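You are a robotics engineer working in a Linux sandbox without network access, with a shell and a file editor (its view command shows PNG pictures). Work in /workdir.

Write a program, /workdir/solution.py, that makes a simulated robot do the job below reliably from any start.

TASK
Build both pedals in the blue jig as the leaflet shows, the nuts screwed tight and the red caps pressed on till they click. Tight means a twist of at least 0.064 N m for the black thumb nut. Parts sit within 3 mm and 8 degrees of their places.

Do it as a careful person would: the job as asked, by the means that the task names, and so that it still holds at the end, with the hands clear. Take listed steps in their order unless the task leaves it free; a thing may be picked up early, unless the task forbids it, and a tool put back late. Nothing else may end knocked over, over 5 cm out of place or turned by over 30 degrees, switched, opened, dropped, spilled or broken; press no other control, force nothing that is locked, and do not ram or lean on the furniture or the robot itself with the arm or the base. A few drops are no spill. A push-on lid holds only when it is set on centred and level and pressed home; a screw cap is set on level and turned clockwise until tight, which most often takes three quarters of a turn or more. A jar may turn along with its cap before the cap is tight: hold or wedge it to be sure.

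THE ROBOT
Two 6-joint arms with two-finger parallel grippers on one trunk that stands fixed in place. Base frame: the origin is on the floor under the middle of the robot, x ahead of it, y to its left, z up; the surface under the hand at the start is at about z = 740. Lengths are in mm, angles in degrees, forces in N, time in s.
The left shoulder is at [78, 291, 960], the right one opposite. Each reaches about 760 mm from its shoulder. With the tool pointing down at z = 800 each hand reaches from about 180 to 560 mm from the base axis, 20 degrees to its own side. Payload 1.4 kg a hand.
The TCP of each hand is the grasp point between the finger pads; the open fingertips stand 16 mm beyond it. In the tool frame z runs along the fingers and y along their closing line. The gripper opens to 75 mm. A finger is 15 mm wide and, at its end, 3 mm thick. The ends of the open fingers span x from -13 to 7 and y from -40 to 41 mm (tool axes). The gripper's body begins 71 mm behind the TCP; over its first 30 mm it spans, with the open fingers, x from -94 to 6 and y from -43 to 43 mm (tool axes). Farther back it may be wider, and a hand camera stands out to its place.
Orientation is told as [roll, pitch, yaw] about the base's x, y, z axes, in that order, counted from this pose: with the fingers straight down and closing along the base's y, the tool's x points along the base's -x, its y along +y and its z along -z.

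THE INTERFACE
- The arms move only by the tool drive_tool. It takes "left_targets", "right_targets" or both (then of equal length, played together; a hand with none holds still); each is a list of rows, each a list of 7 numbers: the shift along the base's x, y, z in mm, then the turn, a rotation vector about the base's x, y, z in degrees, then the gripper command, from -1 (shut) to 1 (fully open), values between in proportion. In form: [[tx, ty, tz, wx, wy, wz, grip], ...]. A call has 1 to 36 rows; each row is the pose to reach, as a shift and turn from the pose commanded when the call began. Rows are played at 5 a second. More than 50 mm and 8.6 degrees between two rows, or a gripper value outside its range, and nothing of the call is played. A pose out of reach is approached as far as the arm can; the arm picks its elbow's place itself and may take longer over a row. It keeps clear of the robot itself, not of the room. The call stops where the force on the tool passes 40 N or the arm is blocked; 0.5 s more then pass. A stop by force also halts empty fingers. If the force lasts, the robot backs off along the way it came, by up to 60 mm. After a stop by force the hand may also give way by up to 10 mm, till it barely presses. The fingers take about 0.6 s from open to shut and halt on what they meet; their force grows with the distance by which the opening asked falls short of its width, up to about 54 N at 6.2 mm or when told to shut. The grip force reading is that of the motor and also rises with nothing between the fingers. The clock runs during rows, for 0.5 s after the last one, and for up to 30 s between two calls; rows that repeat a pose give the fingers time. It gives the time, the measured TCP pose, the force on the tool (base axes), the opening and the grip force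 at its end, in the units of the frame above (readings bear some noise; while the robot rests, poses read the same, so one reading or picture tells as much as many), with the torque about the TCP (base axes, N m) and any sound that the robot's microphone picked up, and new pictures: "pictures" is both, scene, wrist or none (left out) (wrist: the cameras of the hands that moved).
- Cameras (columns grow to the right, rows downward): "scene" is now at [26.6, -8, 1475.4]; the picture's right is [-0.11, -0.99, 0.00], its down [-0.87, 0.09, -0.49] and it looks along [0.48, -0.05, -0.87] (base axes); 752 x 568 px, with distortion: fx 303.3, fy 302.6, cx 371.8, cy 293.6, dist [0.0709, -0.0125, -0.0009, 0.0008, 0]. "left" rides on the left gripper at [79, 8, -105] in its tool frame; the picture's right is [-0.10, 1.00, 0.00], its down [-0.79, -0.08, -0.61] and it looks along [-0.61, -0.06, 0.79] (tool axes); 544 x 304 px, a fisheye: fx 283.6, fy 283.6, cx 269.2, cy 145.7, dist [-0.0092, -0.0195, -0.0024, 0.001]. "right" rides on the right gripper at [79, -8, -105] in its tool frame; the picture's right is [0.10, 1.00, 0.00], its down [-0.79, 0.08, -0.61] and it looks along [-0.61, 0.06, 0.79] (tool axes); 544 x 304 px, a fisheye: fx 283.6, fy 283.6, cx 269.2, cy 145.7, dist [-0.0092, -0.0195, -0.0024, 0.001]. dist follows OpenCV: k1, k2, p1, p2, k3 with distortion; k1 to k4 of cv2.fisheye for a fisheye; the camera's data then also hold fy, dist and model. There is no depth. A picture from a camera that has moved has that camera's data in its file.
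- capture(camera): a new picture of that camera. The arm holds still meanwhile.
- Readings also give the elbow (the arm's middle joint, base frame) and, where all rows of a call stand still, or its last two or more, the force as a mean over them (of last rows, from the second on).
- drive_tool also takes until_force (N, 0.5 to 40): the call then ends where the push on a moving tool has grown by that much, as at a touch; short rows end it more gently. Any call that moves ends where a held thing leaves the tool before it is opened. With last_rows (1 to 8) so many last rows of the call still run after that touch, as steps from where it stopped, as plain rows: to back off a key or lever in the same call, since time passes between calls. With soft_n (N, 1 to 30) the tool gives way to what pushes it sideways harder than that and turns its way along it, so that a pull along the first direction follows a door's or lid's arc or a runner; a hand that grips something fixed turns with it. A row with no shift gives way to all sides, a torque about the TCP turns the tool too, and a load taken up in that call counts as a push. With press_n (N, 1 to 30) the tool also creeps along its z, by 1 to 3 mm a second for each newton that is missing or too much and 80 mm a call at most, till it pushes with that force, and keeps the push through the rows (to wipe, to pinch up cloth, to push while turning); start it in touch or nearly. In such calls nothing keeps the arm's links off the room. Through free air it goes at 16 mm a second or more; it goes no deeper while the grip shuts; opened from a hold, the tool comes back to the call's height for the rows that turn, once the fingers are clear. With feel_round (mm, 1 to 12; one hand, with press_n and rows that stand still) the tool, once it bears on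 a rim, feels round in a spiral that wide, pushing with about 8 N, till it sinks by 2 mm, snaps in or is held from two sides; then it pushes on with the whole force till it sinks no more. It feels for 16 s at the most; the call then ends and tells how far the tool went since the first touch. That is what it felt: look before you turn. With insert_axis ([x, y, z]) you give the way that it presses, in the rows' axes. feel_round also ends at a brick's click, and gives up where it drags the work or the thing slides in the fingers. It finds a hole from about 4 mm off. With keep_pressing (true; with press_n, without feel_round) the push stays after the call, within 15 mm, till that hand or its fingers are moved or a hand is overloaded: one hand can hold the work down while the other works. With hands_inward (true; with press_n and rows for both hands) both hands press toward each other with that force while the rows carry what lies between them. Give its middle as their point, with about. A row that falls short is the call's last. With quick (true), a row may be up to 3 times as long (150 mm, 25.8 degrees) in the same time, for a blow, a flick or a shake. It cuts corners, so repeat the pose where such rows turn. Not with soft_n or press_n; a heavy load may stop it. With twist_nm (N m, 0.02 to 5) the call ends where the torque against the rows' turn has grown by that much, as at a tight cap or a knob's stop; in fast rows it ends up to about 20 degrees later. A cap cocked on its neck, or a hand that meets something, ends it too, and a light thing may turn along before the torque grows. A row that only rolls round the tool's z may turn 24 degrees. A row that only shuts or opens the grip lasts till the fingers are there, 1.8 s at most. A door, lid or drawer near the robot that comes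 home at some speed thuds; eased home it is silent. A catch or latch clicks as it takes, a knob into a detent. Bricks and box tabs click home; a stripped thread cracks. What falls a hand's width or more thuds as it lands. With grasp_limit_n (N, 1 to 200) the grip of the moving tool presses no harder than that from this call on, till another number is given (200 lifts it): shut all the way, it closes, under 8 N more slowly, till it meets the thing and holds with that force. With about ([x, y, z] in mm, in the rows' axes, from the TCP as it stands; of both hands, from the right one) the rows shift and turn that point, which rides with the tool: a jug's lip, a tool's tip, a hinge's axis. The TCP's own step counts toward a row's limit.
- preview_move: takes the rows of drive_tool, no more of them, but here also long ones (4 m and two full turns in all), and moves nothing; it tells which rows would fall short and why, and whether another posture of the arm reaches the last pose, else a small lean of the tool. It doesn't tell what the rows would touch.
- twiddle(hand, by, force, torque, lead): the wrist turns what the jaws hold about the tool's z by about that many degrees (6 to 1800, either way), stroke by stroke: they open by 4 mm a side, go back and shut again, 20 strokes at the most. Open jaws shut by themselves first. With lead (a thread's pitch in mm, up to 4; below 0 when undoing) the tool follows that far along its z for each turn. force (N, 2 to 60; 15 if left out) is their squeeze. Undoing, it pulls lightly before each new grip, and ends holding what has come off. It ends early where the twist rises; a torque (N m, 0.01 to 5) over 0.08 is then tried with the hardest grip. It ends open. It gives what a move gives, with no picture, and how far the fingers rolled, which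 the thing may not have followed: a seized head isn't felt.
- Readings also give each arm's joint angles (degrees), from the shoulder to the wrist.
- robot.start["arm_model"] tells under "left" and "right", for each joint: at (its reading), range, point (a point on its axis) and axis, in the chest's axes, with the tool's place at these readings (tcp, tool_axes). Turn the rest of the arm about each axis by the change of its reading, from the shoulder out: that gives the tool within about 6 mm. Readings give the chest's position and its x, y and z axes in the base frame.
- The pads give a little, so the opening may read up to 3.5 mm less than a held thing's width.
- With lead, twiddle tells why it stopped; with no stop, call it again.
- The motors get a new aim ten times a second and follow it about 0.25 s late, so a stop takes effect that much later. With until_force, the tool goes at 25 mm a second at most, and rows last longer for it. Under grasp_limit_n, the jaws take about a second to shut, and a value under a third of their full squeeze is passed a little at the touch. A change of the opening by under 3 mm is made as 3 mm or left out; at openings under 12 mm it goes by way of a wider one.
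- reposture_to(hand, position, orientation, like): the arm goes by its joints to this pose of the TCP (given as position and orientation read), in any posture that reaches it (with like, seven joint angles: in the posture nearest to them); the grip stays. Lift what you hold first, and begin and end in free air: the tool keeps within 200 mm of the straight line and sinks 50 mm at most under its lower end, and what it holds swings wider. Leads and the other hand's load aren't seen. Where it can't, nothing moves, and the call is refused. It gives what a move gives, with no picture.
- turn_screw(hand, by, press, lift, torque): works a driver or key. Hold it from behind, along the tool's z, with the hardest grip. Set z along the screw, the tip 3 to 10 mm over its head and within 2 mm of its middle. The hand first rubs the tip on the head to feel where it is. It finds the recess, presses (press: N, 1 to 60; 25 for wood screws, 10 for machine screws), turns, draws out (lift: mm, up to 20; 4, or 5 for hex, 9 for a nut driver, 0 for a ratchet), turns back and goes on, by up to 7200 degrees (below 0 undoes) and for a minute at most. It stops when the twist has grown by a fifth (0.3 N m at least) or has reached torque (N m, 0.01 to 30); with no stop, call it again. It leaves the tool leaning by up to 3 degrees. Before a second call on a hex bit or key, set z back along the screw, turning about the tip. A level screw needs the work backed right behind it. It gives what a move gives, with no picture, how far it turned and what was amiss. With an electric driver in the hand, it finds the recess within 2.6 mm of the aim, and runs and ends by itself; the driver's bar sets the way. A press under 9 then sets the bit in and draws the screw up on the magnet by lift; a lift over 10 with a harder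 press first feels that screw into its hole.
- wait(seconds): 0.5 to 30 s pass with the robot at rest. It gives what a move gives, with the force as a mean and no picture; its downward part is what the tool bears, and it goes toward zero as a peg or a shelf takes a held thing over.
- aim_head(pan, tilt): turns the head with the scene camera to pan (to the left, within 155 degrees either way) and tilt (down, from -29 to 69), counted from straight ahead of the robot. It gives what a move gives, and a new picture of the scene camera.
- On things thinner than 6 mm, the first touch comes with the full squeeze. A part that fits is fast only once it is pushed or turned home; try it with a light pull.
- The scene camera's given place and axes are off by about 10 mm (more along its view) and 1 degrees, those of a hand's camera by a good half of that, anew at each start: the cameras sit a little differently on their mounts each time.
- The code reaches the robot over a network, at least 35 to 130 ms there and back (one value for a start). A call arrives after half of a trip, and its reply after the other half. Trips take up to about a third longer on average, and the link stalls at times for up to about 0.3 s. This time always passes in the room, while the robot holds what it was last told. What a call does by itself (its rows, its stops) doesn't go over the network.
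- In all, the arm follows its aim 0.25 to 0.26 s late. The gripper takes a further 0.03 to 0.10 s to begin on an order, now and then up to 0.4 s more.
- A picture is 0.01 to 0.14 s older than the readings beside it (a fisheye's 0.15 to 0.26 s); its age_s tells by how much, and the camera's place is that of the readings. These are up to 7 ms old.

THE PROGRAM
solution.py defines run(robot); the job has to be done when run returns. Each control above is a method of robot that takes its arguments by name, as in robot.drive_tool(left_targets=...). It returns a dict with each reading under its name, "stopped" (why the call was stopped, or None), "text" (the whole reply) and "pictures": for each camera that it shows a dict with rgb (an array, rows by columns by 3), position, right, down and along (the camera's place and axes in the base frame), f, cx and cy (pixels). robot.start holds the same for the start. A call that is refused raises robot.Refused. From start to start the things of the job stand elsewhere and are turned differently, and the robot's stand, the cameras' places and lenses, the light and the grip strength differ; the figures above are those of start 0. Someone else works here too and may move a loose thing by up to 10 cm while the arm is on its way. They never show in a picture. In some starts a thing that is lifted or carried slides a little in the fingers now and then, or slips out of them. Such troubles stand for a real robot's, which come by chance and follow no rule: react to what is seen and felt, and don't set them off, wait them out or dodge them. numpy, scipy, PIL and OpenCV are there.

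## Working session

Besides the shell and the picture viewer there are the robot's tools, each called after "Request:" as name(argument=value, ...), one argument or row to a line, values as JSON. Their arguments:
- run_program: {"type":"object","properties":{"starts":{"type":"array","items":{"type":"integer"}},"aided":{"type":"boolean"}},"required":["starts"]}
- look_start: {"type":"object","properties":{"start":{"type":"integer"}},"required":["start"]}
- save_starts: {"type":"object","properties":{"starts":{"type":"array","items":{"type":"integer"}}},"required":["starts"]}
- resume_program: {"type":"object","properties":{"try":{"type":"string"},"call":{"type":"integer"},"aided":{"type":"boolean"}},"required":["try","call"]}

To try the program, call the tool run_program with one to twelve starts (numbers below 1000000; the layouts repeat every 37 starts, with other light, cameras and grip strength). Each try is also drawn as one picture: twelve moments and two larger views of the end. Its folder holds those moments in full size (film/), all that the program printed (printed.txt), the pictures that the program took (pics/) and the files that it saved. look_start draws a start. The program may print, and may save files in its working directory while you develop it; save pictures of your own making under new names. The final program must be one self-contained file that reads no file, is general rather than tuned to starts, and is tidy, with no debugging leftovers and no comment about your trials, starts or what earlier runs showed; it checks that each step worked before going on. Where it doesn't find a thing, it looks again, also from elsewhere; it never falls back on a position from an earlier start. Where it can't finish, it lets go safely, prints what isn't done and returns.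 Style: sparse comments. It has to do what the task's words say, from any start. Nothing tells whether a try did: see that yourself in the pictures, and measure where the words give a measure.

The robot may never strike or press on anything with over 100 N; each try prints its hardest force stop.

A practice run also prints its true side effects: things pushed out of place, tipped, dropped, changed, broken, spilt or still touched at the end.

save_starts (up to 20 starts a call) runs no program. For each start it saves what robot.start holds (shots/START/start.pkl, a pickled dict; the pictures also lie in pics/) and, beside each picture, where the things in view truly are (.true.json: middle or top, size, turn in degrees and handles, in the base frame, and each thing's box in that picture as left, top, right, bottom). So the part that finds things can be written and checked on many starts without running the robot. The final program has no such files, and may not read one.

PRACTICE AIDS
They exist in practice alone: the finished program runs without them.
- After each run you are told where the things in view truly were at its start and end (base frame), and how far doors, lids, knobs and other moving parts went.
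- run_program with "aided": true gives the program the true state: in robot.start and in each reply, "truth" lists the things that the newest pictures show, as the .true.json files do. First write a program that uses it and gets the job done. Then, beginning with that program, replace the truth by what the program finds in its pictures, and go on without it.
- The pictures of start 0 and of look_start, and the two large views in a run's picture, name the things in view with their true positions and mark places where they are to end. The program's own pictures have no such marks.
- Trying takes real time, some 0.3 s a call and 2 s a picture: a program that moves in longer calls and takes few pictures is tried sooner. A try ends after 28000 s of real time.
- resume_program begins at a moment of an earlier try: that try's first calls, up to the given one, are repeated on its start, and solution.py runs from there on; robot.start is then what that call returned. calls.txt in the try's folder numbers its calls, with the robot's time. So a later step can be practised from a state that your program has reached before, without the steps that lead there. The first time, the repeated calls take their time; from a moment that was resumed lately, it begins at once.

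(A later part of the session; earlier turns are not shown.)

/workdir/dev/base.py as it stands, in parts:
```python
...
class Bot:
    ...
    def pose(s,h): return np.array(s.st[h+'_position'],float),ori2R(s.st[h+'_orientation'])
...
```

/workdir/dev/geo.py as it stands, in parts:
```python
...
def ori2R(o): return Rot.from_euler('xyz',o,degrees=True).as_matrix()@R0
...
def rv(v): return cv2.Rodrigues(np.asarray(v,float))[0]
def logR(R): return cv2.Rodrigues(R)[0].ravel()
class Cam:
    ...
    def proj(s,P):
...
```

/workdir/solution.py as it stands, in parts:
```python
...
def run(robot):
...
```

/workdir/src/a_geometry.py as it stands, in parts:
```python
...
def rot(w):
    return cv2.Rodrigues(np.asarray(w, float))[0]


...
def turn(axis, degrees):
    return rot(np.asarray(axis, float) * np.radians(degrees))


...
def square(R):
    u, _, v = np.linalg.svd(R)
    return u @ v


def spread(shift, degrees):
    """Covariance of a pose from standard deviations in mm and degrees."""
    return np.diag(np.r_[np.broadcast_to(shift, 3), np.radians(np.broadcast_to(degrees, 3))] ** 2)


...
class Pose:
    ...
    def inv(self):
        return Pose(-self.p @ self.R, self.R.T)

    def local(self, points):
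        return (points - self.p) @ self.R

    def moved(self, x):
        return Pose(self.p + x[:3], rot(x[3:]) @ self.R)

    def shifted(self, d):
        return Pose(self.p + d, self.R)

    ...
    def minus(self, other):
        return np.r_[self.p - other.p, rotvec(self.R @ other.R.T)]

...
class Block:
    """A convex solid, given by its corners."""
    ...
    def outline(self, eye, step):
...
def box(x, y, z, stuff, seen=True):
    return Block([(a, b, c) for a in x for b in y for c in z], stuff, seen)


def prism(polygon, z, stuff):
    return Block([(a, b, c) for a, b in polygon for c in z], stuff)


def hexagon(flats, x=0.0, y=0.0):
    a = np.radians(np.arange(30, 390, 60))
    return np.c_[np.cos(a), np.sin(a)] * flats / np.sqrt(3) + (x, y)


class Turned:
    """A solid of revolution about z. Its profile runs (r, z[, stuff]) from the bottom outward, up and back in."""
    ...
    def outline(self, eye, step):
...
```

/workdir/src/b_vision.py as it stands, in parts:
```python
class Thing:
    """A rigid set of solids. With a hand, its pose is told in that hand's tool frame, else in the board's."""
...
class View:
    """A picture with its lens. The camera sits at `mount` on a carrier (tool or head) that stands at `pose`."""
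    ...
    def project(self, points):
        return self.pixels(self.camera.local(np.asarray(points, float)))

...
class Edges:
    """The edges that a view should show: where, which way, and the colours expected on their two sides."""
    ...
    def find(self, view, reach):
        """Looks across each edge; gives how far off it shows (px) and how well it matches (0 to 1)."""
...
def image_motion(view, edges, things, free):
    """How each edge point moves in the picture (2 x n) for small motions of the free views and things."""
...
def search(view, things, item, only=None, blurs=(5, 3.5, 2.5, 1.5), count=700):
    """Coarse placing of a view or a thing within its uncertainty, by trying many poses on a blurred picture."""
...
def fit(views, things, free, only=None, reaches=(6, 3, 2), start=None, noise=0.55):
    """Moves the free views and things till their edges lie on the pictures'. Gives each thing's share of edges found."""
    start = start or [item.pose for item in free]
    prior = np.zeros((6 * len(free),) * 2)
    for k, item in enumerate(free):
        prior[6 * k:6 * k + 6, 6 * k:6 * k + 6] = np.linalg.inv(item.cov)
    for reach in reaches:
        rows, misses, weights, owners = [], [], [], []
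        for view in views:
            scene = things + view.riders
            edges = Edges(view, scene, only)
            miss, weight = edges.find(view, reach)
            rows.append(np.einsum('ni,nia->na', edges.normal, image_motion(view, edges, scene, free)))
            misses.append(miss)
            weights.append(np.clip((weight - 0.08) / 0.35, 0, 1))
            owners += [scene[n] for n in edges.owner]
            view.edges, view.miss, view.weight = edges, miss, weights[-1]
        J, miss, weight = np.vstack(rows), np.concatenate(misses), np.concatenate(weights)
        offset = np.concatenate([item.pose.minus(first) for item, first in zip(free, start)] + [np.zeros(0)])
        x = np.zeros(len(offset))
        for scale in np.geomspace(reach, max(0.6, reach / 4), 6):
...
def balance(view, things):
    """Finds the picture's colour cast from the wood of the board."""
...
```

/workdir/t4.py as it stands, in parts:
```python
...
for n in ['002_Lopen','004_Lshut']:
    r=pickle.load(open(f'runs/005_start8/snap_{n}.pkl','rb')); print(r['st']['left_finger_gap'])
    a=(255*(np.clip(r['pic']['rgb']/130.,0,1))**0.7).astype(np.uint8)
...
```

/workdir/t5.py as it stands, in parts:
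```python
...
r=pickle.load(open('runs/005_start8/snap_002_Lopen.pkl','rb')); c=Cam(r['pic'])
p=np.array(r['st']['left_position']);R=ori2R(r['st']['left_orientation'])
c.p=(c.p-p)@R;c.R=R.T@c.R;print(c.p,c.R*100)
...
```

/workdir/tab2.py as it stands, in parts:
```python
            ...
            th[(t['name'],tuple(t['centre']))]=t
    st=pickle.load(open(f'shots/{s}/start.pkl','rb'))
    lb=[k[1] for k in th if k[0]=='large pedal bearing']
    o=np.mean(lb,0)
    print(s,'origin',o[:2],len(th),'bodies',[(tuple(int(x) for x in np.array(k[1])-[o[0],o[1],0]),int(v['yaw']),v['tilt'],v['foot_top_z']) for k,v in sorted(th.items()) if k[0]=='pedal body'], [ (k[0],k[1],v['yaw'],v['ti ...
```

View /workdir/pics/a.png

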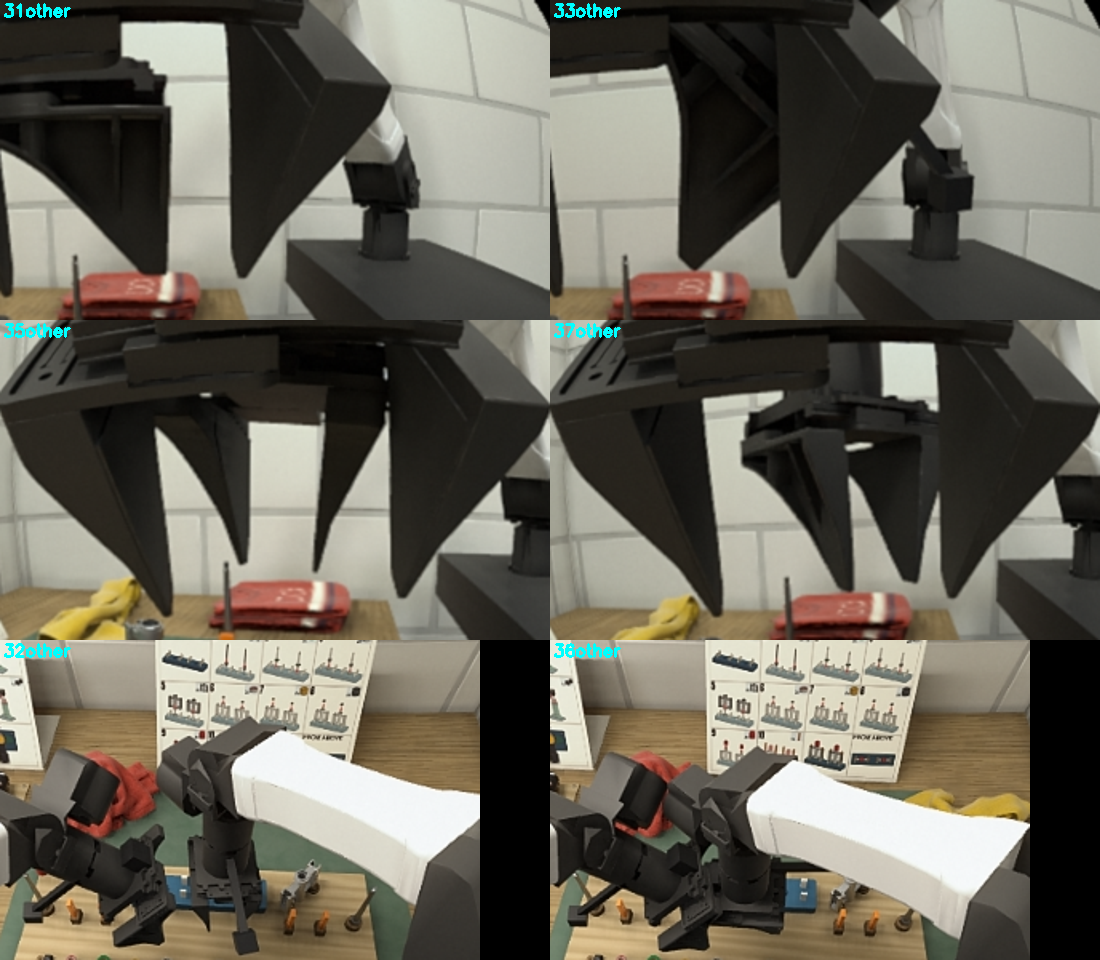

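```bash
cd /workdir && cat > dev/fingerba.py <<'E'
import sys; sys.path.insert(0,'dev')
from geo import *
import glob
from scipy.ndimage import map_coordinates
np.set_printoptions(precision=2,suppress=True,linewidth=200)
groups=[]
def item(pic,st,h):
    c=Cam(pic); p=np.array(st[h+'_position']);R=ori2R(st[h+'_orientation'])
    c.p=(c.p-p)@R;c.R=R.T@c.R
    return c,st[h+'_finger_gap']
G={}
for s in range(37):
    st=pickle.load(open(f'shots/{s}/start.pkl','rb'))
    for h in('left','right'): G[s,h]=[item(st['pictures'][h],st,h)]
for d in glob.glob('runs/005_start*')+glob.glob('runs/006_start*'):
    s=int(d.split('start')[1])
    for f in glob.glob(d+'/snap*'):
        if any(k in f for k in('shut','fing')):
            r=pickle.load(open(f,'rb')); G[s,r['cam']].append(item(r['pic'],r['st'],r['cam']))
for h in ('left','right'):
    cs=[G[k][0][0] for k in G if k[1]==h]
    print(h,np.mean([c.p for c in cs],0),np.std([c.p for c in cs],0),np.degrees(np.std([logR(c.R@cs[0].R.T) for c in cs],0)), np.std([c.f[0] for c in cs]),np.std([c.c for c in cs],0))
# vertices
V0=np.array([[6,1.8,15.5],[6,6,-10],[6,14,-30],[6,21,-46], [6,0,16],[-4,0,16],[-25,0,-12],[-48,1,-36], [6,-30,-71],[6,0,-71],[6,22.5,-51],[6,22.5,-59]],float)
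# segments: a,b,finger sign(0 fixed),inside direction,min gap
SEG=[(0,1,s,[0,-1,0],-1) for s in(1,-1)]+[(1,2,s,[0,-1,0],-1) for s in(1,-1)]+[(2,3,s,[0,-1,0],-1) for s in(1,-1)]+[(4,0,s,[0,0,-1],-1) for s in(1,-1)]
SEG+=[(a,b,s,[0,1,0],40) for a,b in((4,5),(5,6),(6,7)) for s in(1,-1)]+[(8,9,0,[0,0,-1],70),(10,11,-1,[0,-1,0],-1)]
N={0:10,1:8,2:6,4:2,5:10,6:8,8:10,10:3}
def pts(V,gap):
    P=[];T=[];I=[]
    for a,b,s,ins,mg in SEG:
        if gap<mg: continue
        n=N[a]; t=(np.arange(n)+.5)/n
        if a==4 and b==0: t=np.array([.4,.6])
        m=np.array([1,s or 1,1]); o=np.array([0,s*gap/2,0])
        P.append((V[a]+t[:,None]*(V[b]-V[a]))*m+o);T.append(np.tile((V[b]-V[a])*m,(n,1)));I.append(np.tile(np.array(ins)*m,(n,1)))
    return np.vstack(P),np.vstack(T),np.vstack(I)
def cam(c,x):
    import copy; d=copy.copy(c); r=rv(x[3:]); d.p=r@c.p+x[:3]; d.R=r@c.R; return d
def meas(c,V,gap,K):
    P,T,I=pts(V,gap); u=c.proj(P); t=c.proj(P+1e-3*T)-u; n=t[:,::-1]*[1,-1]; n/=np.linalg.norm(n,axis=1,keepdims=True)
    n*=-np.sign(((c.proj(P+.1*I)-u)*n).sum(1))[:,None]
    s=np.arange(-K-2,K+2.1,.5); L=u[:,None]+s[:,None]*n[:,None]
    g=map_coordinates(c.g,[L[...,1],L[...,0]],order=1,mode='nearest')
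    d=g[:,3:]-g[:,:-3]; d=(d[:,1:]+d[:,:-1])/2; s=s[2:-2]
    sc=d/(g[:,:-4]+25); sc[:,0]=sc[:,-1]=-9
    pk=np.zeros_like(d,bool); pk[:,1:-1]=(d[:,1:-1]>=d[:,:-2])&(d[:,1:-1]>d[:,2:])
    k=np.clip((sc*pk).argmax(1),1,len(s)-2); i=np.arange(len(k))
    o=s[k]+np.clip(.25*(d[i,k-1]-d[i,k+1])/np.minimum(d[i,k-1]-2*d[i,k]+d[i,k+1],-1e-6),-.25,.25)
    return u+o[:,None]*n,n,np.clip((sc*pk)[i,k]/.5-.2,0,1)
keys=list(G); Xs=np.zeros((len(keys),6)); V=V0.copy()
for k in keys:
    for c,g in G[k]: c.g=c.rgb.astype(float).max(2)
# coarse
for j,k in enumerate(keys):
    c,gap=G[k][0]; P,T,I=pts(V,gap); g=cv2.GaussianBlur(np.log(c.g+15),(0,0),2); best=-1e9
    u=c.proj(P); n=c.proj(P+.1*I)-u; n/=np.linalg.norm(n,axis=1,keepdims=True)
    rng=np.random.default_rng(0); m=np.zeros(3);sd=np.ones(3)*4.5
    for it in range(6):
        D=m+rng.standard_normal((400,3))*sd; U=c.proj(P[None]-D[:,None])
        f=lambda U:map_coordinates(g,[U[...,1],U[...,0]],order=1,mode='nearest')
        sc=np.clip(f(U-3*n)-f(U+3*n),-.2,.6).sum(1); e=D[np.argsort(-sc)[:25]]; m=e.mean(0); sd=e.std(0)*1.2+.1
    Xs[j,:3]=m
for it,K in enumerate([6,5,4,3,2,2,2,2]):
    nv=V.size; H=np.zeros((nv+6*len(keys),)*2); b=np.zeros(len(H)); allr=[]
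    for j,k in enumerate(keys):
        for c,gap in G[k]:
            cc=cam(c,Xs[j]); u,n,w=meas(cc,V,gap,K); P=pts(V,gap)[0]; u0=cc.proj(P); r=((u-u0)*n).sum(1)
            J=np.zeros((len(r),nv+6))
            for a in range(nv):
                W=V.copy(); W.flat[a]+=.01; J[:,a]=((cc.proj(pts(W,gap)[0])-u0)*n).sum(1)/.01
            for a in range(6):
                x=Xs[j].copy(); e=.01 if a<3 else 1e-4; x[a]+=e; J[:,nv+a]=((cam(c,x).proj(P)-u0)*n).sum(1)/e
            w=w/(1+(r/max(.5,K/2.5))**2)**2/.4**2; idx=np.r_[np.arange(nv),nv+6*j+np.arange(6)]
            H[np.ix_(idx,idx)]+=(J.T*w)@J; b[idx]+=J.T@(w*r); allr.append(r[w>.5])
        # prior on camera place error and turn
        c=G[k][0][0]; A=np.eye(6); A[:3,3:]=np.cross(np.eye(3),c.p).T
        Pm=A.T@np.diag(1/np.r_[[3.5]*3,np.radians([.35]*3)]**2)@A; sl=slice(nv+6*j,nv+6*j+6); H[sl,sl]+=Pm; b[sl]-=Pm@Xs[j]
    pv=np.ones_like(V)/1.5**2; pv[4,1]=pv[5,1]=1/.3**2
    H[:nv,:nv]+=np.diag(pv.ravel()); b[:nv]-=(pv*(V-V0)).ravel()
    x=np.linalg.solve(H,b); V=V+x[:nv].reshape(-1,3); Xs+=x[nv:].reshape(-1,6)
    r=np.concatenate(allr); print(it,len(r),np.median(np.abs(r))*1.48)
print(V)
D=np.array([cam(G[k][0][0],x).p-G[k][0][0].p for k,x in zip(keys,Xs)]); print('cam shift mean,sd',D.mean(0),D.std(0),np.abs(D).max(0),np.degrees(Xs[:,3:].mean(0)),np.degrees(Xs[:,3:].std(0)))
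pickle.dump(dict(zip(keys,Xs)),open('dev/mounts.pkl','wb'))
from PIL import Image
T=[]
for k in [(4,'left'),(8,'right')]:
  for c,gap in G[k][:2] if k[0]==8 else [G[k][i] for i in (0,2)]:
    im=cv2.resize(c.rgb[80:,70:490],None,fx=2,fy=2,interpolation=cv2.INTER_CUBIC)
    for u in cam(c,Xs[keys.index(k)]).proj(pts(V,gap)[0]): cv2.circle(im,tuple(np.round(((u-[70,80]+.5)*2-.5)*8).astype(int)),10,(255,0,255),-1,cv2.LINE_AA,3)
    T.append(im)
Image.fromarray(np.vstack([np.hstack(T[:2]),np.hstack(T[2:])])).save('pics/a.png')
E
time python3 dev/fingerba.py
```

```text
left [  79.16    7.72 -104.97] [0.19 0.16 0.11] [0.05 0.06 0.07] 5.684341886080802e-14 [0. 0.]
right [  79.38   -7.86 -105.02] [0.49 0.47 0.33] [0.05 0.06 0.05] 5.684341886080802e-14 [0. 0.]
0 8480 1.5262260238261829
1 8575 0.32967165448273017
2 8551 0.28332871075106303
3 8458 0.2634278319859062
4 8243 0.23519280871983095
5 8209 0.20632015211708704
6 8179 0.18754524372398956
7 8183 0.1797964876559833
[[  7.15   1.49  11.96]
 [  7.23   6.22 -14.74]
 [  7.42  12.51 -30.24]
 [  7.35  19.46 -46.66]
 [  6.42  -0.79  12.12]
 [ -3.7   -0.89  12.12]
 [-17.45  -0.83  -3.25]
 [-47.44   1.27 -36.49]
 [  3.75 -30.08 -73.21]
 [  2.67  -0.16 -72.76]
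 [  7.45  21.21 -51.07]
 [  8.15  22.76 -58.72]]
cam shift mean,sd [-0.89 -0.23  0.92] [5.64 3.27 4.98] [13.62  9.55 12.62] [-0.07 -0.01 -0.06] [0.33 0.35 0.31]
real	0m16.275s
user	0m15.522s
sys	0m0.438s
```

View /workdir/pics/a.png

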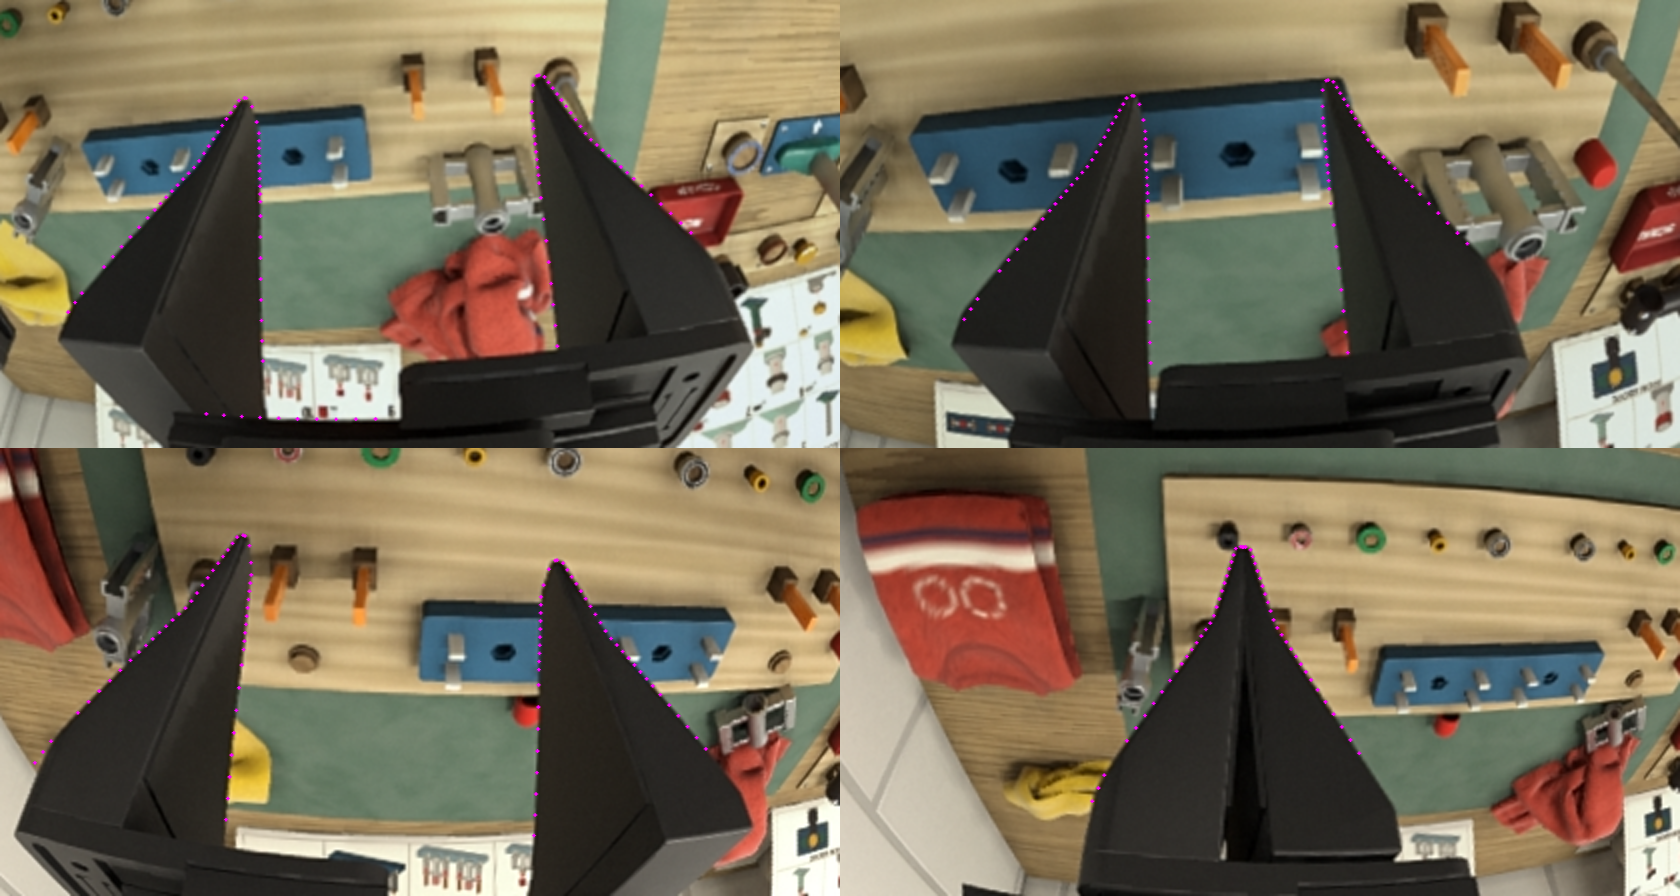

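```bash
cd /workdir && cat > dev/model0.py <<'E'
OTHER, WOOD, MAT, BLUE, SOCKET, WHITE, STAND, GREEN, BRASS, STEEL, ALLOY, DARK, RED, AMBER, BLACK, SEALRED, FINGER = range(17)
COLOURS = np.array([
    [(120, 120, 120), (120, 120, 120)],
    [(200, 170, 120), (110, 90, 60)],
    [(95, 120, 95), (95, 120, 95)],
    [(55, 105, 140), (30, 62, 82)],
    [(15, 35, 50), (15, 35, 50)],
    [(240, 238, 228), (165, 155, 135)],
    [(150, 115, 70), (72, 50, 25)],
    [(45, 145, 70), (28, 90, 40)],
    [(205, 160, 45), (150, 105, 20)],
    [(170, 168, 165), (105, 92, 72)],
    [(200, 200, 200), (135, 123, 100)],
    [(35, 32, 28), (35, 32, 28)],
    [(220, 55, 45), (165, 35, 25)],
    [(250, 165, 70), (205, 115, 30)],
    [(55, 55, 55), (28, 26, 24)],
    [(215, 65, 70), (215, 65, 70)],
    [(50, 48, 46), (45, 42, 38)]], float)
D=dict(bx0=-40,bx1=222,by=320,mat=740,jx=153,jy=65,jhx=35,jhy=125,jz=772,hex=18,px0=13,px1=21,py=37,pw=3,pz=794,
 rs_l=8,rs_b=5,rs_g=9,rs_s=6.5,rs_n=6,stz=762,
 rl=10.5,rb=6.5,rg=11.5,rs=8.5,rn=8,hl=7,hb=8,hg=4,hs=6,hn=12,il=6.2,ib=4.2,ig=6.2,is_=4.2,in_=3,
 fx=88,fy0=165,fy1=220,fa=7,fb=3.5,fh=60,ha=10.5,hb_=7,hz=768,
 sx=103,sy=280,sr=13,sz=764,s_hex=17,s_h0=10,s_h1=19,s_r0=6,s_z1=28,s_z2=90,s_r1=4,s_z3=110,s_r2=3,
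 tx=180,ty=215,tr=12,tz=756,tpr=10,tpz=760,
 b_R=13,b_r=10.5,b_z0=10,b_z1=16,b_z2=60,b_z3=66,b_z4=76,b_lip=11,b_cb=8.8,b_cz=74,b_in=6.5,
 b_ax=6,b_a0=8,b_a1=14,b_a2=60,b_a3=66,b_y0=31,b_y1=43.5,b_x=9.5,b_c0=4,b_c1=70,b_wy0=33.5,b_wy1=41.5,b_wx=7.5,b_lx=5,
 c_r=13,c_h=28,c_h1=23,c_r1=10.5)
def board(D):
    d=type('d',(),D); s=[box((d.bx0,d.bx1),(-d.by,d.by),(d.mat,752),WOOD),box((-90,370),(-365,365),(730,d.mat),MAT,False)]
    r=3
    poly=[(d.jx+a*(d.jhx-u),b*(d.jhy-v)) for a in(1,-1) for b in(1,-1) for u,v in((0,r),(r,0))]
    s.append(prism(poly,(752,d.jz),BLUE))
    for sd in(1,-1):
        s.append(prism(hexagon(d.hex,d.jx,sd*d.jy),(d.jz-.3,d.jz+.02),SOCKET))
        for a in(1,-1):
            for b in(1,-1): s.append(box((d.jx+a*d.px0,d.jx+a*d.px1),(sd*d.jy+b*d.py-d.pw,sd*d.jy+b*d.py+d.pw),(d.jz,d.pz),WHITE))
        for y,r in((45,d.rs_l),(100,d.rs_b),(155,d.rs_g),(210,d.rs_s),(265,d.rs_n)): s.append(Turned([(0,752),(r,752),(r,d.stz),(0,d.stz)],STAND,(0,sd*y)))
        for y in(d.fy0,d.fy1): s.append(box((d.fx-d.ha,d.fx+d.ha),(sd*y-d.hb_,sd*y+d.hb_),(752,d.hz),STAND))
        s.append(Turned([(0,752),(d.sr,752),(d.sr,d.sz),(0,d.sz)],STAND,(d.sx,sd*d.sy)))
        s.append(Turned([(0,752),(d.tr,752),(d.tr,d.tz),(d.tpr,d.tz),(d.tpr,d.tpz),(0,d.tpz)],STAND,(d.tx,sd*d.ty)))
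    return s
def ring(r,i,h,stuff,face=None):
    if face is None: return [Turned([(i,0),(r,0),(r,h),(i,h),(i,0)],stuff)]
    return [Turned([(i,0),(r,0),(r,h),(r-1.3,h,face),(i+1.3,h),(i,h),(i,0)],stuff)]
def parts(D):
    d=type('d',(),D); P={}
    P['large']=ring(d.rl,d.il,d.hl,STEEL,DARK);P['bush']=ring(d.rb,d.ib,d.hb,BRASS);P['seal']=ring(d.rg,d.ig,d.hg,GREEN)
    P['small']=ring(d.rs,d.is_,d.hs,STEEL,SEALRED);P['nut']=ring(d.rn,d.in_,d.hn,BLACK)
    P['reflector']=[box((-d.fa,d.fa),(-d.fb,d.fb),(0,d.fh),AMBER)]
    P['spindle']=[prism(hexagon(d.s_hex),(d.s_h0,d.s_h1),STEEL),Turned([(0,d.s_h1),(d.s_r0,d.s_h1),(d.s_r0,d.s_z1),(d.s_r1,d.s_z2),(d.s_r1,d.s_z3),(d.s_r2,d.s_z3),(d.s_r2,120),(0,120)],STEEL)]
    b=[Turned([(10.8,0),(d.b_R,0),(d.b_R,d.b_z0),(d.b_r,d.b_z1),(d.b_r,d.b_z2),(d.b_R,d.b_z3),(d.b_R,d.b_z4),(d.b_lip,d.b_z4),(d.b_lip,80),(d.b_cb,80),(d.b_cb,d.b_cz),(d.b_in,d.b_cz,DARK),(d.b_in,7),(10.8,7),(10.8,0)],ALLOY)]
    for s in(1,-1):
        for z in((d.b_a0,d.b_a1),(d.b_a2,d.b_a3)): b.append(box((-d.b_ax,d.b_ax),(s*10,s*d.b_y0),z,ALLOY))
        z=(d.b_c0,d.b_c1)
        b.append(box((-d.b_x,d.b_x),(s*d.b_y0,s*d.b_wy0),z,ALLOY))
        for a in(1,-1):
            b.append(box((a*d.b_wx,a*d.b_x),(s*d.b_wy0,s*d.b_wy1),z,ALLOY)); b.append(box((a*d.b_lx,a*d.b_x),(s*d.b_wy1,s*d.b_y1),z,ALLOY))
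    P['body']=b
    P['cap']=[Turned([(0,d.c_h-2),(d.c_r-2,d.c_h-2),(d.c_r-2,0),(d.c_r,0),(d.c_r,d.c_h1),(d.c_r1,d.c_h),(0,d.c_h)],RED)]
    return P
def homes(D):
    d=type('d',(),D); H=[]
    for s in(1,-1):
        H+=[(k,(0,s*y,d.stz)) for k,y in(('large',45),('bush',100),('seal',155),('small',210),('nut',265))]
        H+=[('reflector',(d.fx,s*y,752)) for y in(d.fy0,d.fy1)]+[('spindle',(d.sx,s*d.sy,754))]
    return H
def fingers(gap):
    S=[]
    for s in(1,-1):
        m=np.array([1,s,1]);o=np.array([0,s*gap/2,0])
        S.append(Block(np.array([(7,-.8,12.1),(7,1.5,12.1),(-3.7,-.8,12.1),(-3.7,1.5,12.1),(7,-.8,-14.7),(7,6.2,-14.7),(-27,-.5,-14.7),(-27,2,-14.7)])*m+o,FINGER,False))
        S.append(Block(np.array([(7,-.8,-14.7),(7,6.2,-14.7),(-27,-.5,-14.7),(-27,2,-14.7),(7,23,-51),(7,23,-62),(7,0,-62),(-60,0,-48),(-60,20,-55),(-60,0,-62),(-60,23,-62)])*m+o,FINGER,False))
    S.append(box((-94,7),(gap/2-36,gap/2+23),(-70,-58),FINGER,False)); S.append(box((-94,5),(-43,43),(-101,-70),FINGER,False))
    return S
E
cat > dev/ba.py <<'E'
import sys,pickle,glob,json,os,time
for f in ['src/a_geometry.py','dev/model0.py','src/b_vision.py']: exec(open(f).read())
from PIL import Image
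from scipy.spatial.transform import Rotation as Rot
np.set_printoptions(precision=2,suppress=True,linewidth=200)
if os.path.exists('dev/D.pkl'): D.update(pickle.load(open('dev/D.pkl','rb')))
R0=np.diag([-1.,1.,-1.])
mounts=pickle.load(open('dev/mounts.pkl','rb'))
class H: pass
def mkview(pic,st,h,start,O):
    tool=Pose(st[h+'_position'],Rot.from_euler('xyz',st[h+'_orientation'],degrees=True).as_matrix()@R0)
    cam=Pose(pic['position'],square(np.array([pic['right'],pic['down'],pic['along']]).T))
    m=tool.inv()@cam; x=mounts[start,h]; m=Pose(x[:3],rot(x[3:]))@m
    hd=H(); v=View(pic,tool.shifted(-O),m,spread(10,3),hd); v.read=v.pose
    f=Thing('fingers',fingers(st[h+'_finger_gap'])); f.hand=hd; v.riders=[f]; v.st=st; v.start=start; v.h=h
    return v
def world(D,truth,O):
    P=parts(D); T=[Thing('board',board(D))]+[Thing(k,P[k],Pose(p)) for k,p in homes(D)]
    for t in truth:
        if t['name']=='pedal body' and t['tilt']==0:
            p=np.array(t['centre'])-O-[0,0,40]
            if abs(p[2]-756)<1: p=(D['tx'],np.sign(p[1])*D['ty'],D['tz'])
            T.append(Thing('body',P['body'],Pose(p,turn(Z,t['yaw']+90)))); T[-1].trusted=abs(p[2]-756)<1
    return T
def draw(v,sc=3,crop=None):
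    im=cv2.resize(v.rgb,None,fx=sc,fy=sc,interpolation=cv2.INTER_CUBIC)
    for u,n,m,w in zip(v.edges.uv,v.edges.normal,v.miss,v.weight):
        c=(0,255,0) if w>.3 and abs(m)<1 else (255,0,255) if w>.3 else (255,0,0)
        cv2.circle(im,tuple(np.round(((u+.5)*sc-.5)*8).astype(int)),9,c,-1,cv2.LINE_AA,3)
    if v.fisheye: im=im[::-1,::-1]
    if crop: im=im[crop[1]*sc:crop[3]*sc,crop[0]*sc:crop[2]*sc]
    return im
def load():
    V=[]
    for run,s in(('004_start0',0),('006_start0',0),('006_start4',4)):
        for f in sorted(glob.glob(f'runs/{run}/snap*')):
            r=pickle.load(open(f,'rb'))
            if r['cam']=='scene' or r['tag'][:4] in('leaf','othe'): continue
            O=np.r_[np.mean([t['centre'] for t in r['truth'] if t['name']=='large pedal bearing'],0)[:2],0]
            if len([t for t in r['truth'] if t['name']=='large pedal bearing'])<2: print('skip',f); continue
            v=mkview(r['pic'],r['st'],r['cam'],s,O); v.truth=r['truth']; v.O=O; v.name=run[2:]+f.split('snap')[1][:-4]; V.append(v)
    return V
if __name__=='__main__':
    V=load(); out=[]
    for v in V:
        T=world(D,v.truth,v.O); t0=time.time()
        search(v,T+v.riders,v); t1=time.time(); balance(v,T)
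        q=fit([v],T,[v],reaches=(9,6,4,3),start=[v.read]); e=v.pose.minus(v.read)
        print(v.name,len(v.miss),round(q,2),e[:3],np.degrees(e[3:]),round(t1-t0,2),round(time.time()-t1,2))
    pickle.dump({v.name:(v.pose.p,v.pose.R) for v in V},open('dev/poses.pkl','wb'))
    ims=[draw(V[i],2) for i in map(int,sys.argv[1:])]
    Image.fromarray(np.vstack([np.hstack(ims[i:i+2]) for i in range(0,len(ims),2)])).save('pics/a.png')
E
export OMP_NUM_THREADS=1; python3 dev/ba.py 2 3 56 63 | awk 'NR<9||NR>38'
```

```text
4_start0_002_jig930 729 0.45 [-3.16  4.53  0.39] [-0.67  0.25  3.57] 0.28 0.18
4_start0_003_jig900 795 0.45 [-2.9   5.05  0.5 ] [-0.85  0.14  3.54] 0.21 0.16
4_start0_004_jig840 917 0.38 [-2.61  2.5   1.05] [-0.75 -0.12  3.34] 0.22 0.21
4_start0_008_rings1 870 0.58 [-0.87  4.19 -0.54] [-0.23  1.36  3.42] 0.21 0.23
4_start0_009_rings2 717 0.51 [-1.41  3.13  0.26] [-0.8   0.94  3.68] 0.21 0.19
4_start0_010_rings3 646 0.51 [-0.36  0.15 -0.14] [-1.51  0.75  3.38] 0.19 0.18
4_start0_011_spindle 710 0.43 [-3.41 -0.17  3.93] [-1.47 -0.41  3.81] 0.22 0.15
4_start0_012_body 591 0.38 [-2.42  2.83  4.81] [-0.94 -1.    4.27] 0.21 0.15
6_start4_001_fing 948 0.55 [-1.75  4.57  0.19] [ 2.54 -1.16  1.31] 0.19 0.21
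6_start4_002_fing 1020 0.54 [-1.93  3.97 -0.2 ] [ 2.59 -1.09  1.23] 0.23 0.22
6_start4_003_fing 993 0.55 [-1.89  4.6  -0.07] [ 2.57 -1.14  1.31] 0.22 0.22
6_start4_004_fing 1033 0.53 [-2.65  3.01 -0.02] [ 2.61 -1.19  1.07] 0.23 0.2
6_start4_005_rings 957 0.55 [-0.1   3.75  0.23] [2.48 0.03 1.05] 0.24 0.24
6_start4_006_rings 852 0.54 [1.22 2.98 0.84] [ 2.83 -0.37  0.55] 0.23 0.2
6_start4_007_rings 938 0.61 [ 1.62  6.53 -2.07] [ 1.32 -0.23  1.81] 0.22 0.22
6_start4_008_rings 578 0.49 [0.88 2.35 2.33] [ 2.69 -0.04  0.76] 0.21 0.15
6_start4_009_rings 644 0.48 [-1.43 -2.68  2.24] [1.85 0.1  0.58] 0.21 0.16
6_start4_010_rings 749 0.48 [-3.24  1.43 -2.5 ] [0.67 0.6  3.04] 0.21 0.18
6_start4_011_rings 990 0.47 [-1.52  6.25 -2.18] [1.95 0.48 2.37] 0.23 0.23
6_start4_012_refl 785 0.43 [-6.16  2.16 -1.09] [ 1.6  -0.18  2.4 ] 0.22 0.18
6_start4_013_refl 854 0.43 [-3.44  3.07 -2.16] [1.13 0.13 2.74] 0.2 0.23
6_start4_014_spin 696 0.47 [-8.05  0.21 -3.78] [0.65 0.23 2.56] 0.24 0.15
6_start4_015_spin 675 0.45 [-8.35 -0.86 -5.43] [-0.01  0.12  2.97] 0.18 0.15
6_start4_016_spin 934 0.42 [-3.85 -0.45 -4.34] [-0.25  1.47  2.46] 0.25 0.2
6_start4_017_spin 761 0.4 [-5.95  0.95  2.44] [1.78 0.42 2.47] 0.2 0.18
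6_start4_018_body 780 0.38 [-3.8   0.74  1.67] [ 2.27 -0.01  2.19] 0.22 0.16
6_start4_019_body 741 0.33 [-4.58 -0.51  0.15] [2.05 0.9  3.88] 0.21 0.16
6_start4_020_body 716 0.32 [-3.78  1.76 -3.17] [0.81 0.14 3.28] 0.21 0.16
6_start4_021_body 567 0.33 [-5.51 -0.7   3.85] [ 3.59 -0.19  3.25] 0.2 0.15
6_start4_022_body 595 0.39 [-1.02 -0.29 -2.45] [2.53 1.18 2.25] 0.21 0.14
6_start4_023_body 532 0.46 [-2.69 -3.58  4.08] [2.31 0.34 1.11] 0.16 0.15
6_start4_024_body 702 0.45 [-4.76  7.65  3.77] [2.3  0.5  2.34] 0.2 0.18
6_start4_025_jig 649 0.35 [-1.97  3.85  0.21] [ 2.15 -0.45  2.61] 0.21 0.14
6_start4_026_jig 819 0.29 [-1.69  2.53 -0.12] [ 2.36 -0.62  2.17] 0.2 0.19
6_start4_027_jig 755 0.4 [-0.62  5.67 -4.04] [ 0.92 -0.95  2.42] 0.18 0.17
6_start4_028_jig 681 0.45 [-2.7   6.54  3.66] [ 2.92 -0.15  1.93] 0.2 0.13
6_start4_029_jig 599 0.33 [0.77 2.39 2.31] [ 1.48 -0.26  2.03] 0.21 0.17
6_start4_030_jig 577 0.36 [-2.66  6.87 -0.13] [ 2.56 -0.09  2.77] 0.22 0.11
```

View /workdir/pics/a.png

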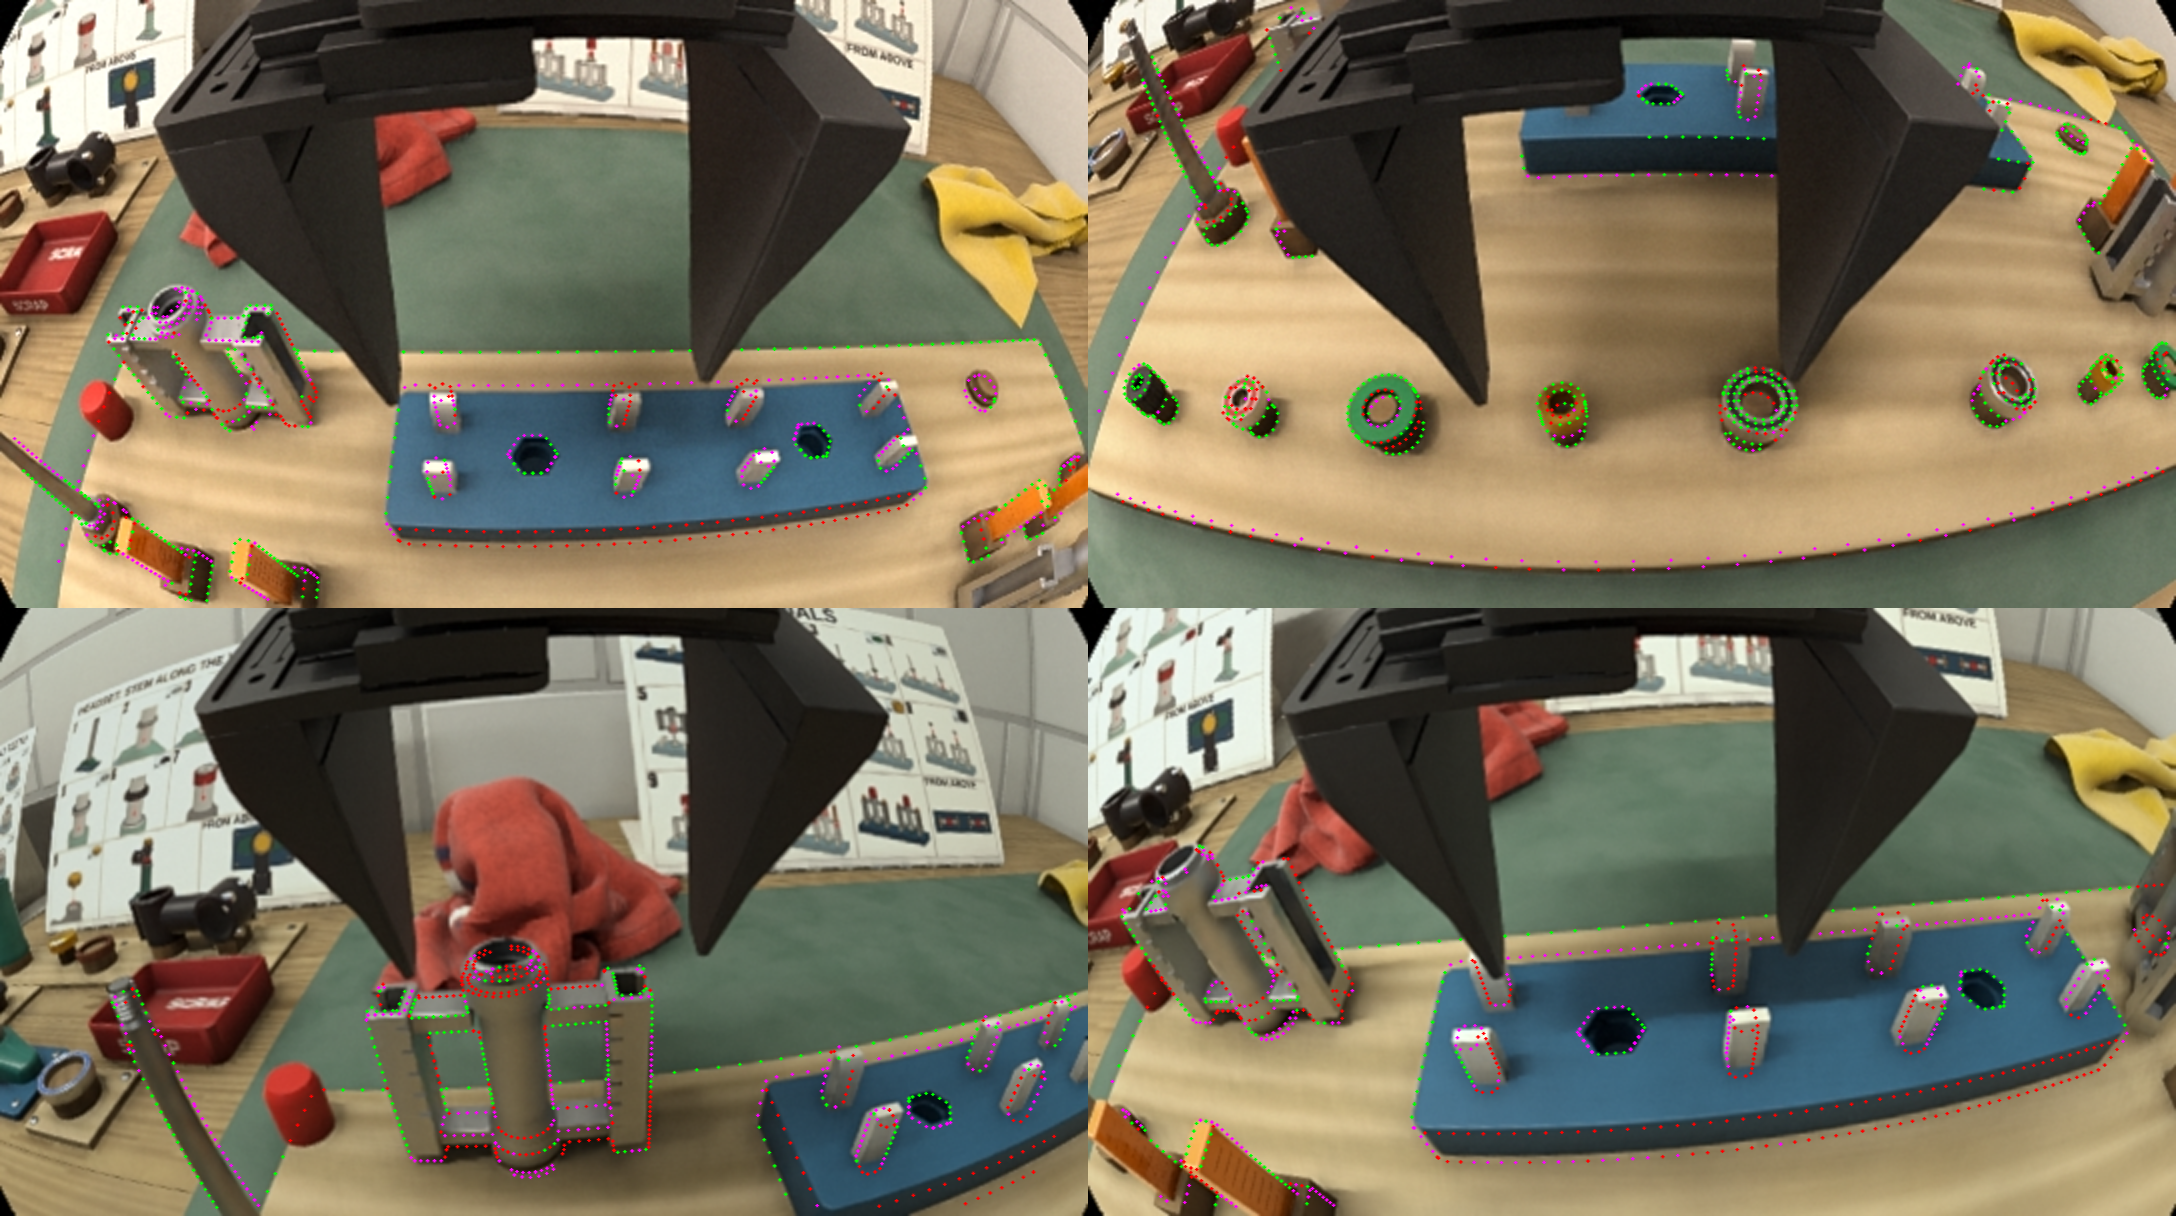

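```bash
cd /workdir && cat > dev/dims.py <<'E'
exec(open('dev/ba.py').read().split("if __name__")[0])
V=load(); poses=pickle.load(open('dev/poses.pkl','rb'))
lens=pickle.load(open('dev/lens.pkl','rb')) if os.path.exists('dev/lens.pkl') else {0:np.zeros(4),4:np.zeros(4)}
V=[v for i,v in enumerate(V) if not (v.name.startswith('6_start0') and int(v.name[9:12]) in range(8,21)) and v.name[9:12] not in('002','003')or v.name[0]=='4']
for v in V: v.pose=Pose(*poses[v.name]); v.f0,v.c0,v.d0=v.f.copy(),v.c.copy(),v.dist.copy()
def setl(v,l): v.f=v.f0*(1+l[0]/100); v.c=v.c0+l[1:3]; v.dist=v.d0+[l[3]/100,0,0,0]
fixed=dict(mat=.3,fy0=.1,fy1=.1,fx=.2,sx=.3,sy=.3,tx=.2,ty=.2,stz=.3)
names=list(D); D0=dict(D)
for it,K in enumerate(map(float,sys.argv[1].split(','))):
    n=len(names); N=n+8; Hs=np.zeros((N,N)); bs=np.zeros(N); back=[]; allr=[]
    Ws={}
    for v in V:
        setl(v,lens[v.start])
        if v.start not in Ws:
            tr=[t for t in v.truth if t['name']=='pedal body' and t['foot_top_z'][0]==756]
            Ws[v.start]=[world(D,v.truth,v.O)]+[world({**D,k:D[k]+1e-3},v.truth,v.O) for k in names]
        W=Ws[v.start]; T=W[0]; sc=T+v.riders; balance(v,T)
        e=Edges(v,sc); miss,w=e.find(v,K); w=np.clip((w-.08)/.35,0,1)
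        Jc=np.einsum('ni,nia->na',e.normal,image_motion(v,e,sc,[v])); J=np.zeros((len(w),N)); cam=v.camera
        for o,s in set(zip(e.owner,e.solid)):
            i=np.flatnonzero((e.owner==o)&(e.solid==s)); A=T[o].solids[s]
            sig=lambda S:(S.corners if isinstance(S,Block) else np.r_[S.profile.ravel(),S.at])
            for a in range(n):
                th=W[a+1][o]; B=th.solids[s]
                if np.array_equal(sig(A),sig(B)) and np.array_equal(th.pose.p,T[o].pose.p): continue
                P=B.outline(th.pose.local(cam.p),e.step[i[0]])[0]
                if len(P)<=e.index[i].max(): continue
                P=th.pose@P[e.index[i]]
                if np.abs(P-e.points[i]).max()>.5: continue
                J[i,a]=((v.project(P)-e.uv[i])*e.normal[i]).sum(1)/1e-3
        for a in range(4):
            l=lens[v.start].copy(); l[a]+=.01; setl(v,l); J[:,n+(4 if v.start else 0)+a]=((v.project(e.points)-e.uv)*e.normal).sum(1)/.01
        setl(v,lens[v.start])
        allr.append(miss[w>.5]); w=w/(1+(miss/max(.6,K/2.2))**2)**2/.5**2
        Hc=(Jc.T*w)@Jc+np.linalg.inv(v.cov); B=(Jc.T*w)@J; bc=Jc.T@(w*miss); Hi=np.linalg.inv(Hc)
        Hs+=(J.T*w)@J-B.T@Hi@B; bs+=J.T@(w*miss)-B.T@Hi@bc; back.append((Hi,B,bc))
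    sd=np.array([fixed.get(k,2.) for k in names]+[2,3,3,2]*2); off=np.r_[[D[k]-D0[k] for k in names],lens[0],lens[4]]
    Hs+=np.diag(1/sd**2); x=np.linalg.solve(Hs,bs-off/sd**2)
    for a,k in enumerate(names): D[k]=float(D[k]+x[a])
    lens[0]=lens[0]+x[n:n+4]; lens[4]=lens[4]+x[n+4:]
    for v,(Hi,B,bc) in zip(V,back): v.pose=v.pose.moved(Hi@(bc-B@x))
    r=np.concatenate(allr); print(K,len(r),round(np.median(np.abs(r))*1.48,3),lens)
s=np.sqrt(np.diag(np.linalg.inv(Hs)))
print(' '.join(f'{k}={D[k]:.2f}'+('?' if s[a]>.15 else '') for a,k in enumerate(names)))
pickle.dump(D,open('dev/D.pkl','wb'));pickle.dump(lens,open('dev/lens.pkl','wb'))
poses.update({v.name:(v.pose.p,v.pose.R) for v in V}); pickle.dump(poses,open('dev/poses.pkl','wb'))
ims=[]
for a in sys.argv[2:]:
    nm,c=a.split(':'); v=[v for v in V if nm in v.name][0]; T=world(D,v.truth,v.O); setl(v,lens[v.start]); fit([v],T,[v],reaches=(2,2))
    x,y=map(int,c.split(',')); ims.append(draw(v,4,(x,y,x+150,y+130)))
if ims: Image.fromarray(np.vstack([np.hstack(ims[i:i+3]) for i in range(0,len(ims),3)])).save('pics/a.png')
E
export OMP_NUM_THREADS=1; time python3 dev/dims.py 9,9,8,7,6,5,4,4,3,3,3,2,2 4_019:175,160 4_021:175,170 4_020:185,160 4_016:190,100 4_026:160,140 4_007:150,150
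```

```text
9.0 27424 1.261 {0: array([ 0.04, -0.42, -0.18, -0.16]), 4: array([-0.17,  0.17, -0.37, -0.04])}
9.0 28506 0.448 {0: array([ 0.13, -0.19, -0.22, -0.2 ]), 4: array([-0.11,  0.14, -0.34, -0.07])}
8.0 28588 0.361 {0: array([ 0.17, -0.39, -0.2 , -0.21]), 4: array([-0.11,  0.07, -0.31, -0.06])}
7.0 28523 0.345 {0: array([ 0.18, -0.49, -0.22, -0.2 ]), 4: array([-0.12,  0.07, -0.25, -0.05])}
6.0 28304 0.333 {0: array([ 0.16, -0.5 , -0.24, -0.19]), 4: array([-0.13,  0.09, -0.25, -0.03])}
5.0 28092 0.323 {0: array([ 0.14, -0.56, -0.23, -0.18]), 4: array([-0.15,  0.1 , -0.25, -0.01])}
4.0 28122 0.311 {0: array([ 0.12, -0.56, -0.25, -0.17]), 4: array([-0.19,  0.11, -0.25,  0.01])}
4.0 28175 0.303 {0: array([ 0.12, -0.55, -0.26, -0.16]), 4: array([-0.2 ,  0.1 , -0.25,  0.01])}
3.0 27956 0.296 {0: array([ 0.11, -0.51, -0.25, -0.15]), 4: array([-0.2 ,  0.1 , -0.24,  0.02])}
3.0 27947 0.284 {0: array([ 0.11, -0.49, -0.24, -0.15]), 4: array([-0.2 ,  0.13, -0.24,  0.02])}
3.0 27945 0.279 {0: array([ 0.12, -0.47, -0.23, -0.15]), 4: array([-0.2 ,  0.12, -0.23,  0.02])}
2.0 27660 0.272 {0: array([ 0.11, -0.47, -0.21, -0.14]), 4: array([-0.19,  0.09, -0.21,  0.03])}
2.0 27635 0.262 {0: array([ 0.11, -0.48, -0.2 , -0.14]), 4: array([-0.19,  0.09, -0.2 ,  0.03])}
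bx0=-41.78 bx1=216.63 by=314.26 mat=741.22 jx=149.77 jy=63.95 jhx=31.47 jhy=124.47 jz=771.83 hex=16.87 px0=10.68 px1=16.99 py=36.97 pw=5.11 pz=793.89 rs_l=8.89 rs_b=5.47 rs_g=9.36 rs_s=6.85 rs_n=6.28 stz=762.54 rl=10.58 rb=6.31 rg=11.33 rs=8.49 rn=7.95 hl=6.30 hb=7.45 hg=3.33 hs=5.27 hn=10.43 il=6.01 ib=3.62 ig=5.70 is_=3.63 in_=3.24 fx=88.00 fy0=165.10 fy1=220.01 fa=6.70 fb=3.16 fh=59.39 ha=11.41 hb_=7.95 hz=769.83 sx=102.87 sy=280.05 sr=13.80 sz=764.51 s_hex=17.12 s_h0=11.34 s_h1=19.81 s_r0=5.45 s_z1=25.42? s_z2=89.43? s_r1=3.35 s_z3=110.30? s_r2=2.84 tx=179.72 ty=214.72 tr=12.69 tz=755.66 tpr=9.66 tpz=760.91 b_R=13.01 b_r=10.00 b_z0=5.29 b_z1=13.64? b_z2=61.76? b_z3=65.07 b_z4=76.13 b_lip=10.46 b_cb=8.50 b_cz=74.12 b_in=6.34 b_ax=6.70 b_a0=-2.46 b_a1=12.78 b_a2=57.44 b_a3=63.38 b_y0=30.12 b_y1=43.16 b_x=9.68 b_c0=-1.22 b_c1=66.00 b_wy0=33.29 b_wy1=40.54 b_wx=7.14 b_lx=5.13 c_r=13.00? c_h=28.00? c_h1=23.00? c_r1=10.50?
real	1m43.873s
user	1m40.788s
sys	0m1.915s
```

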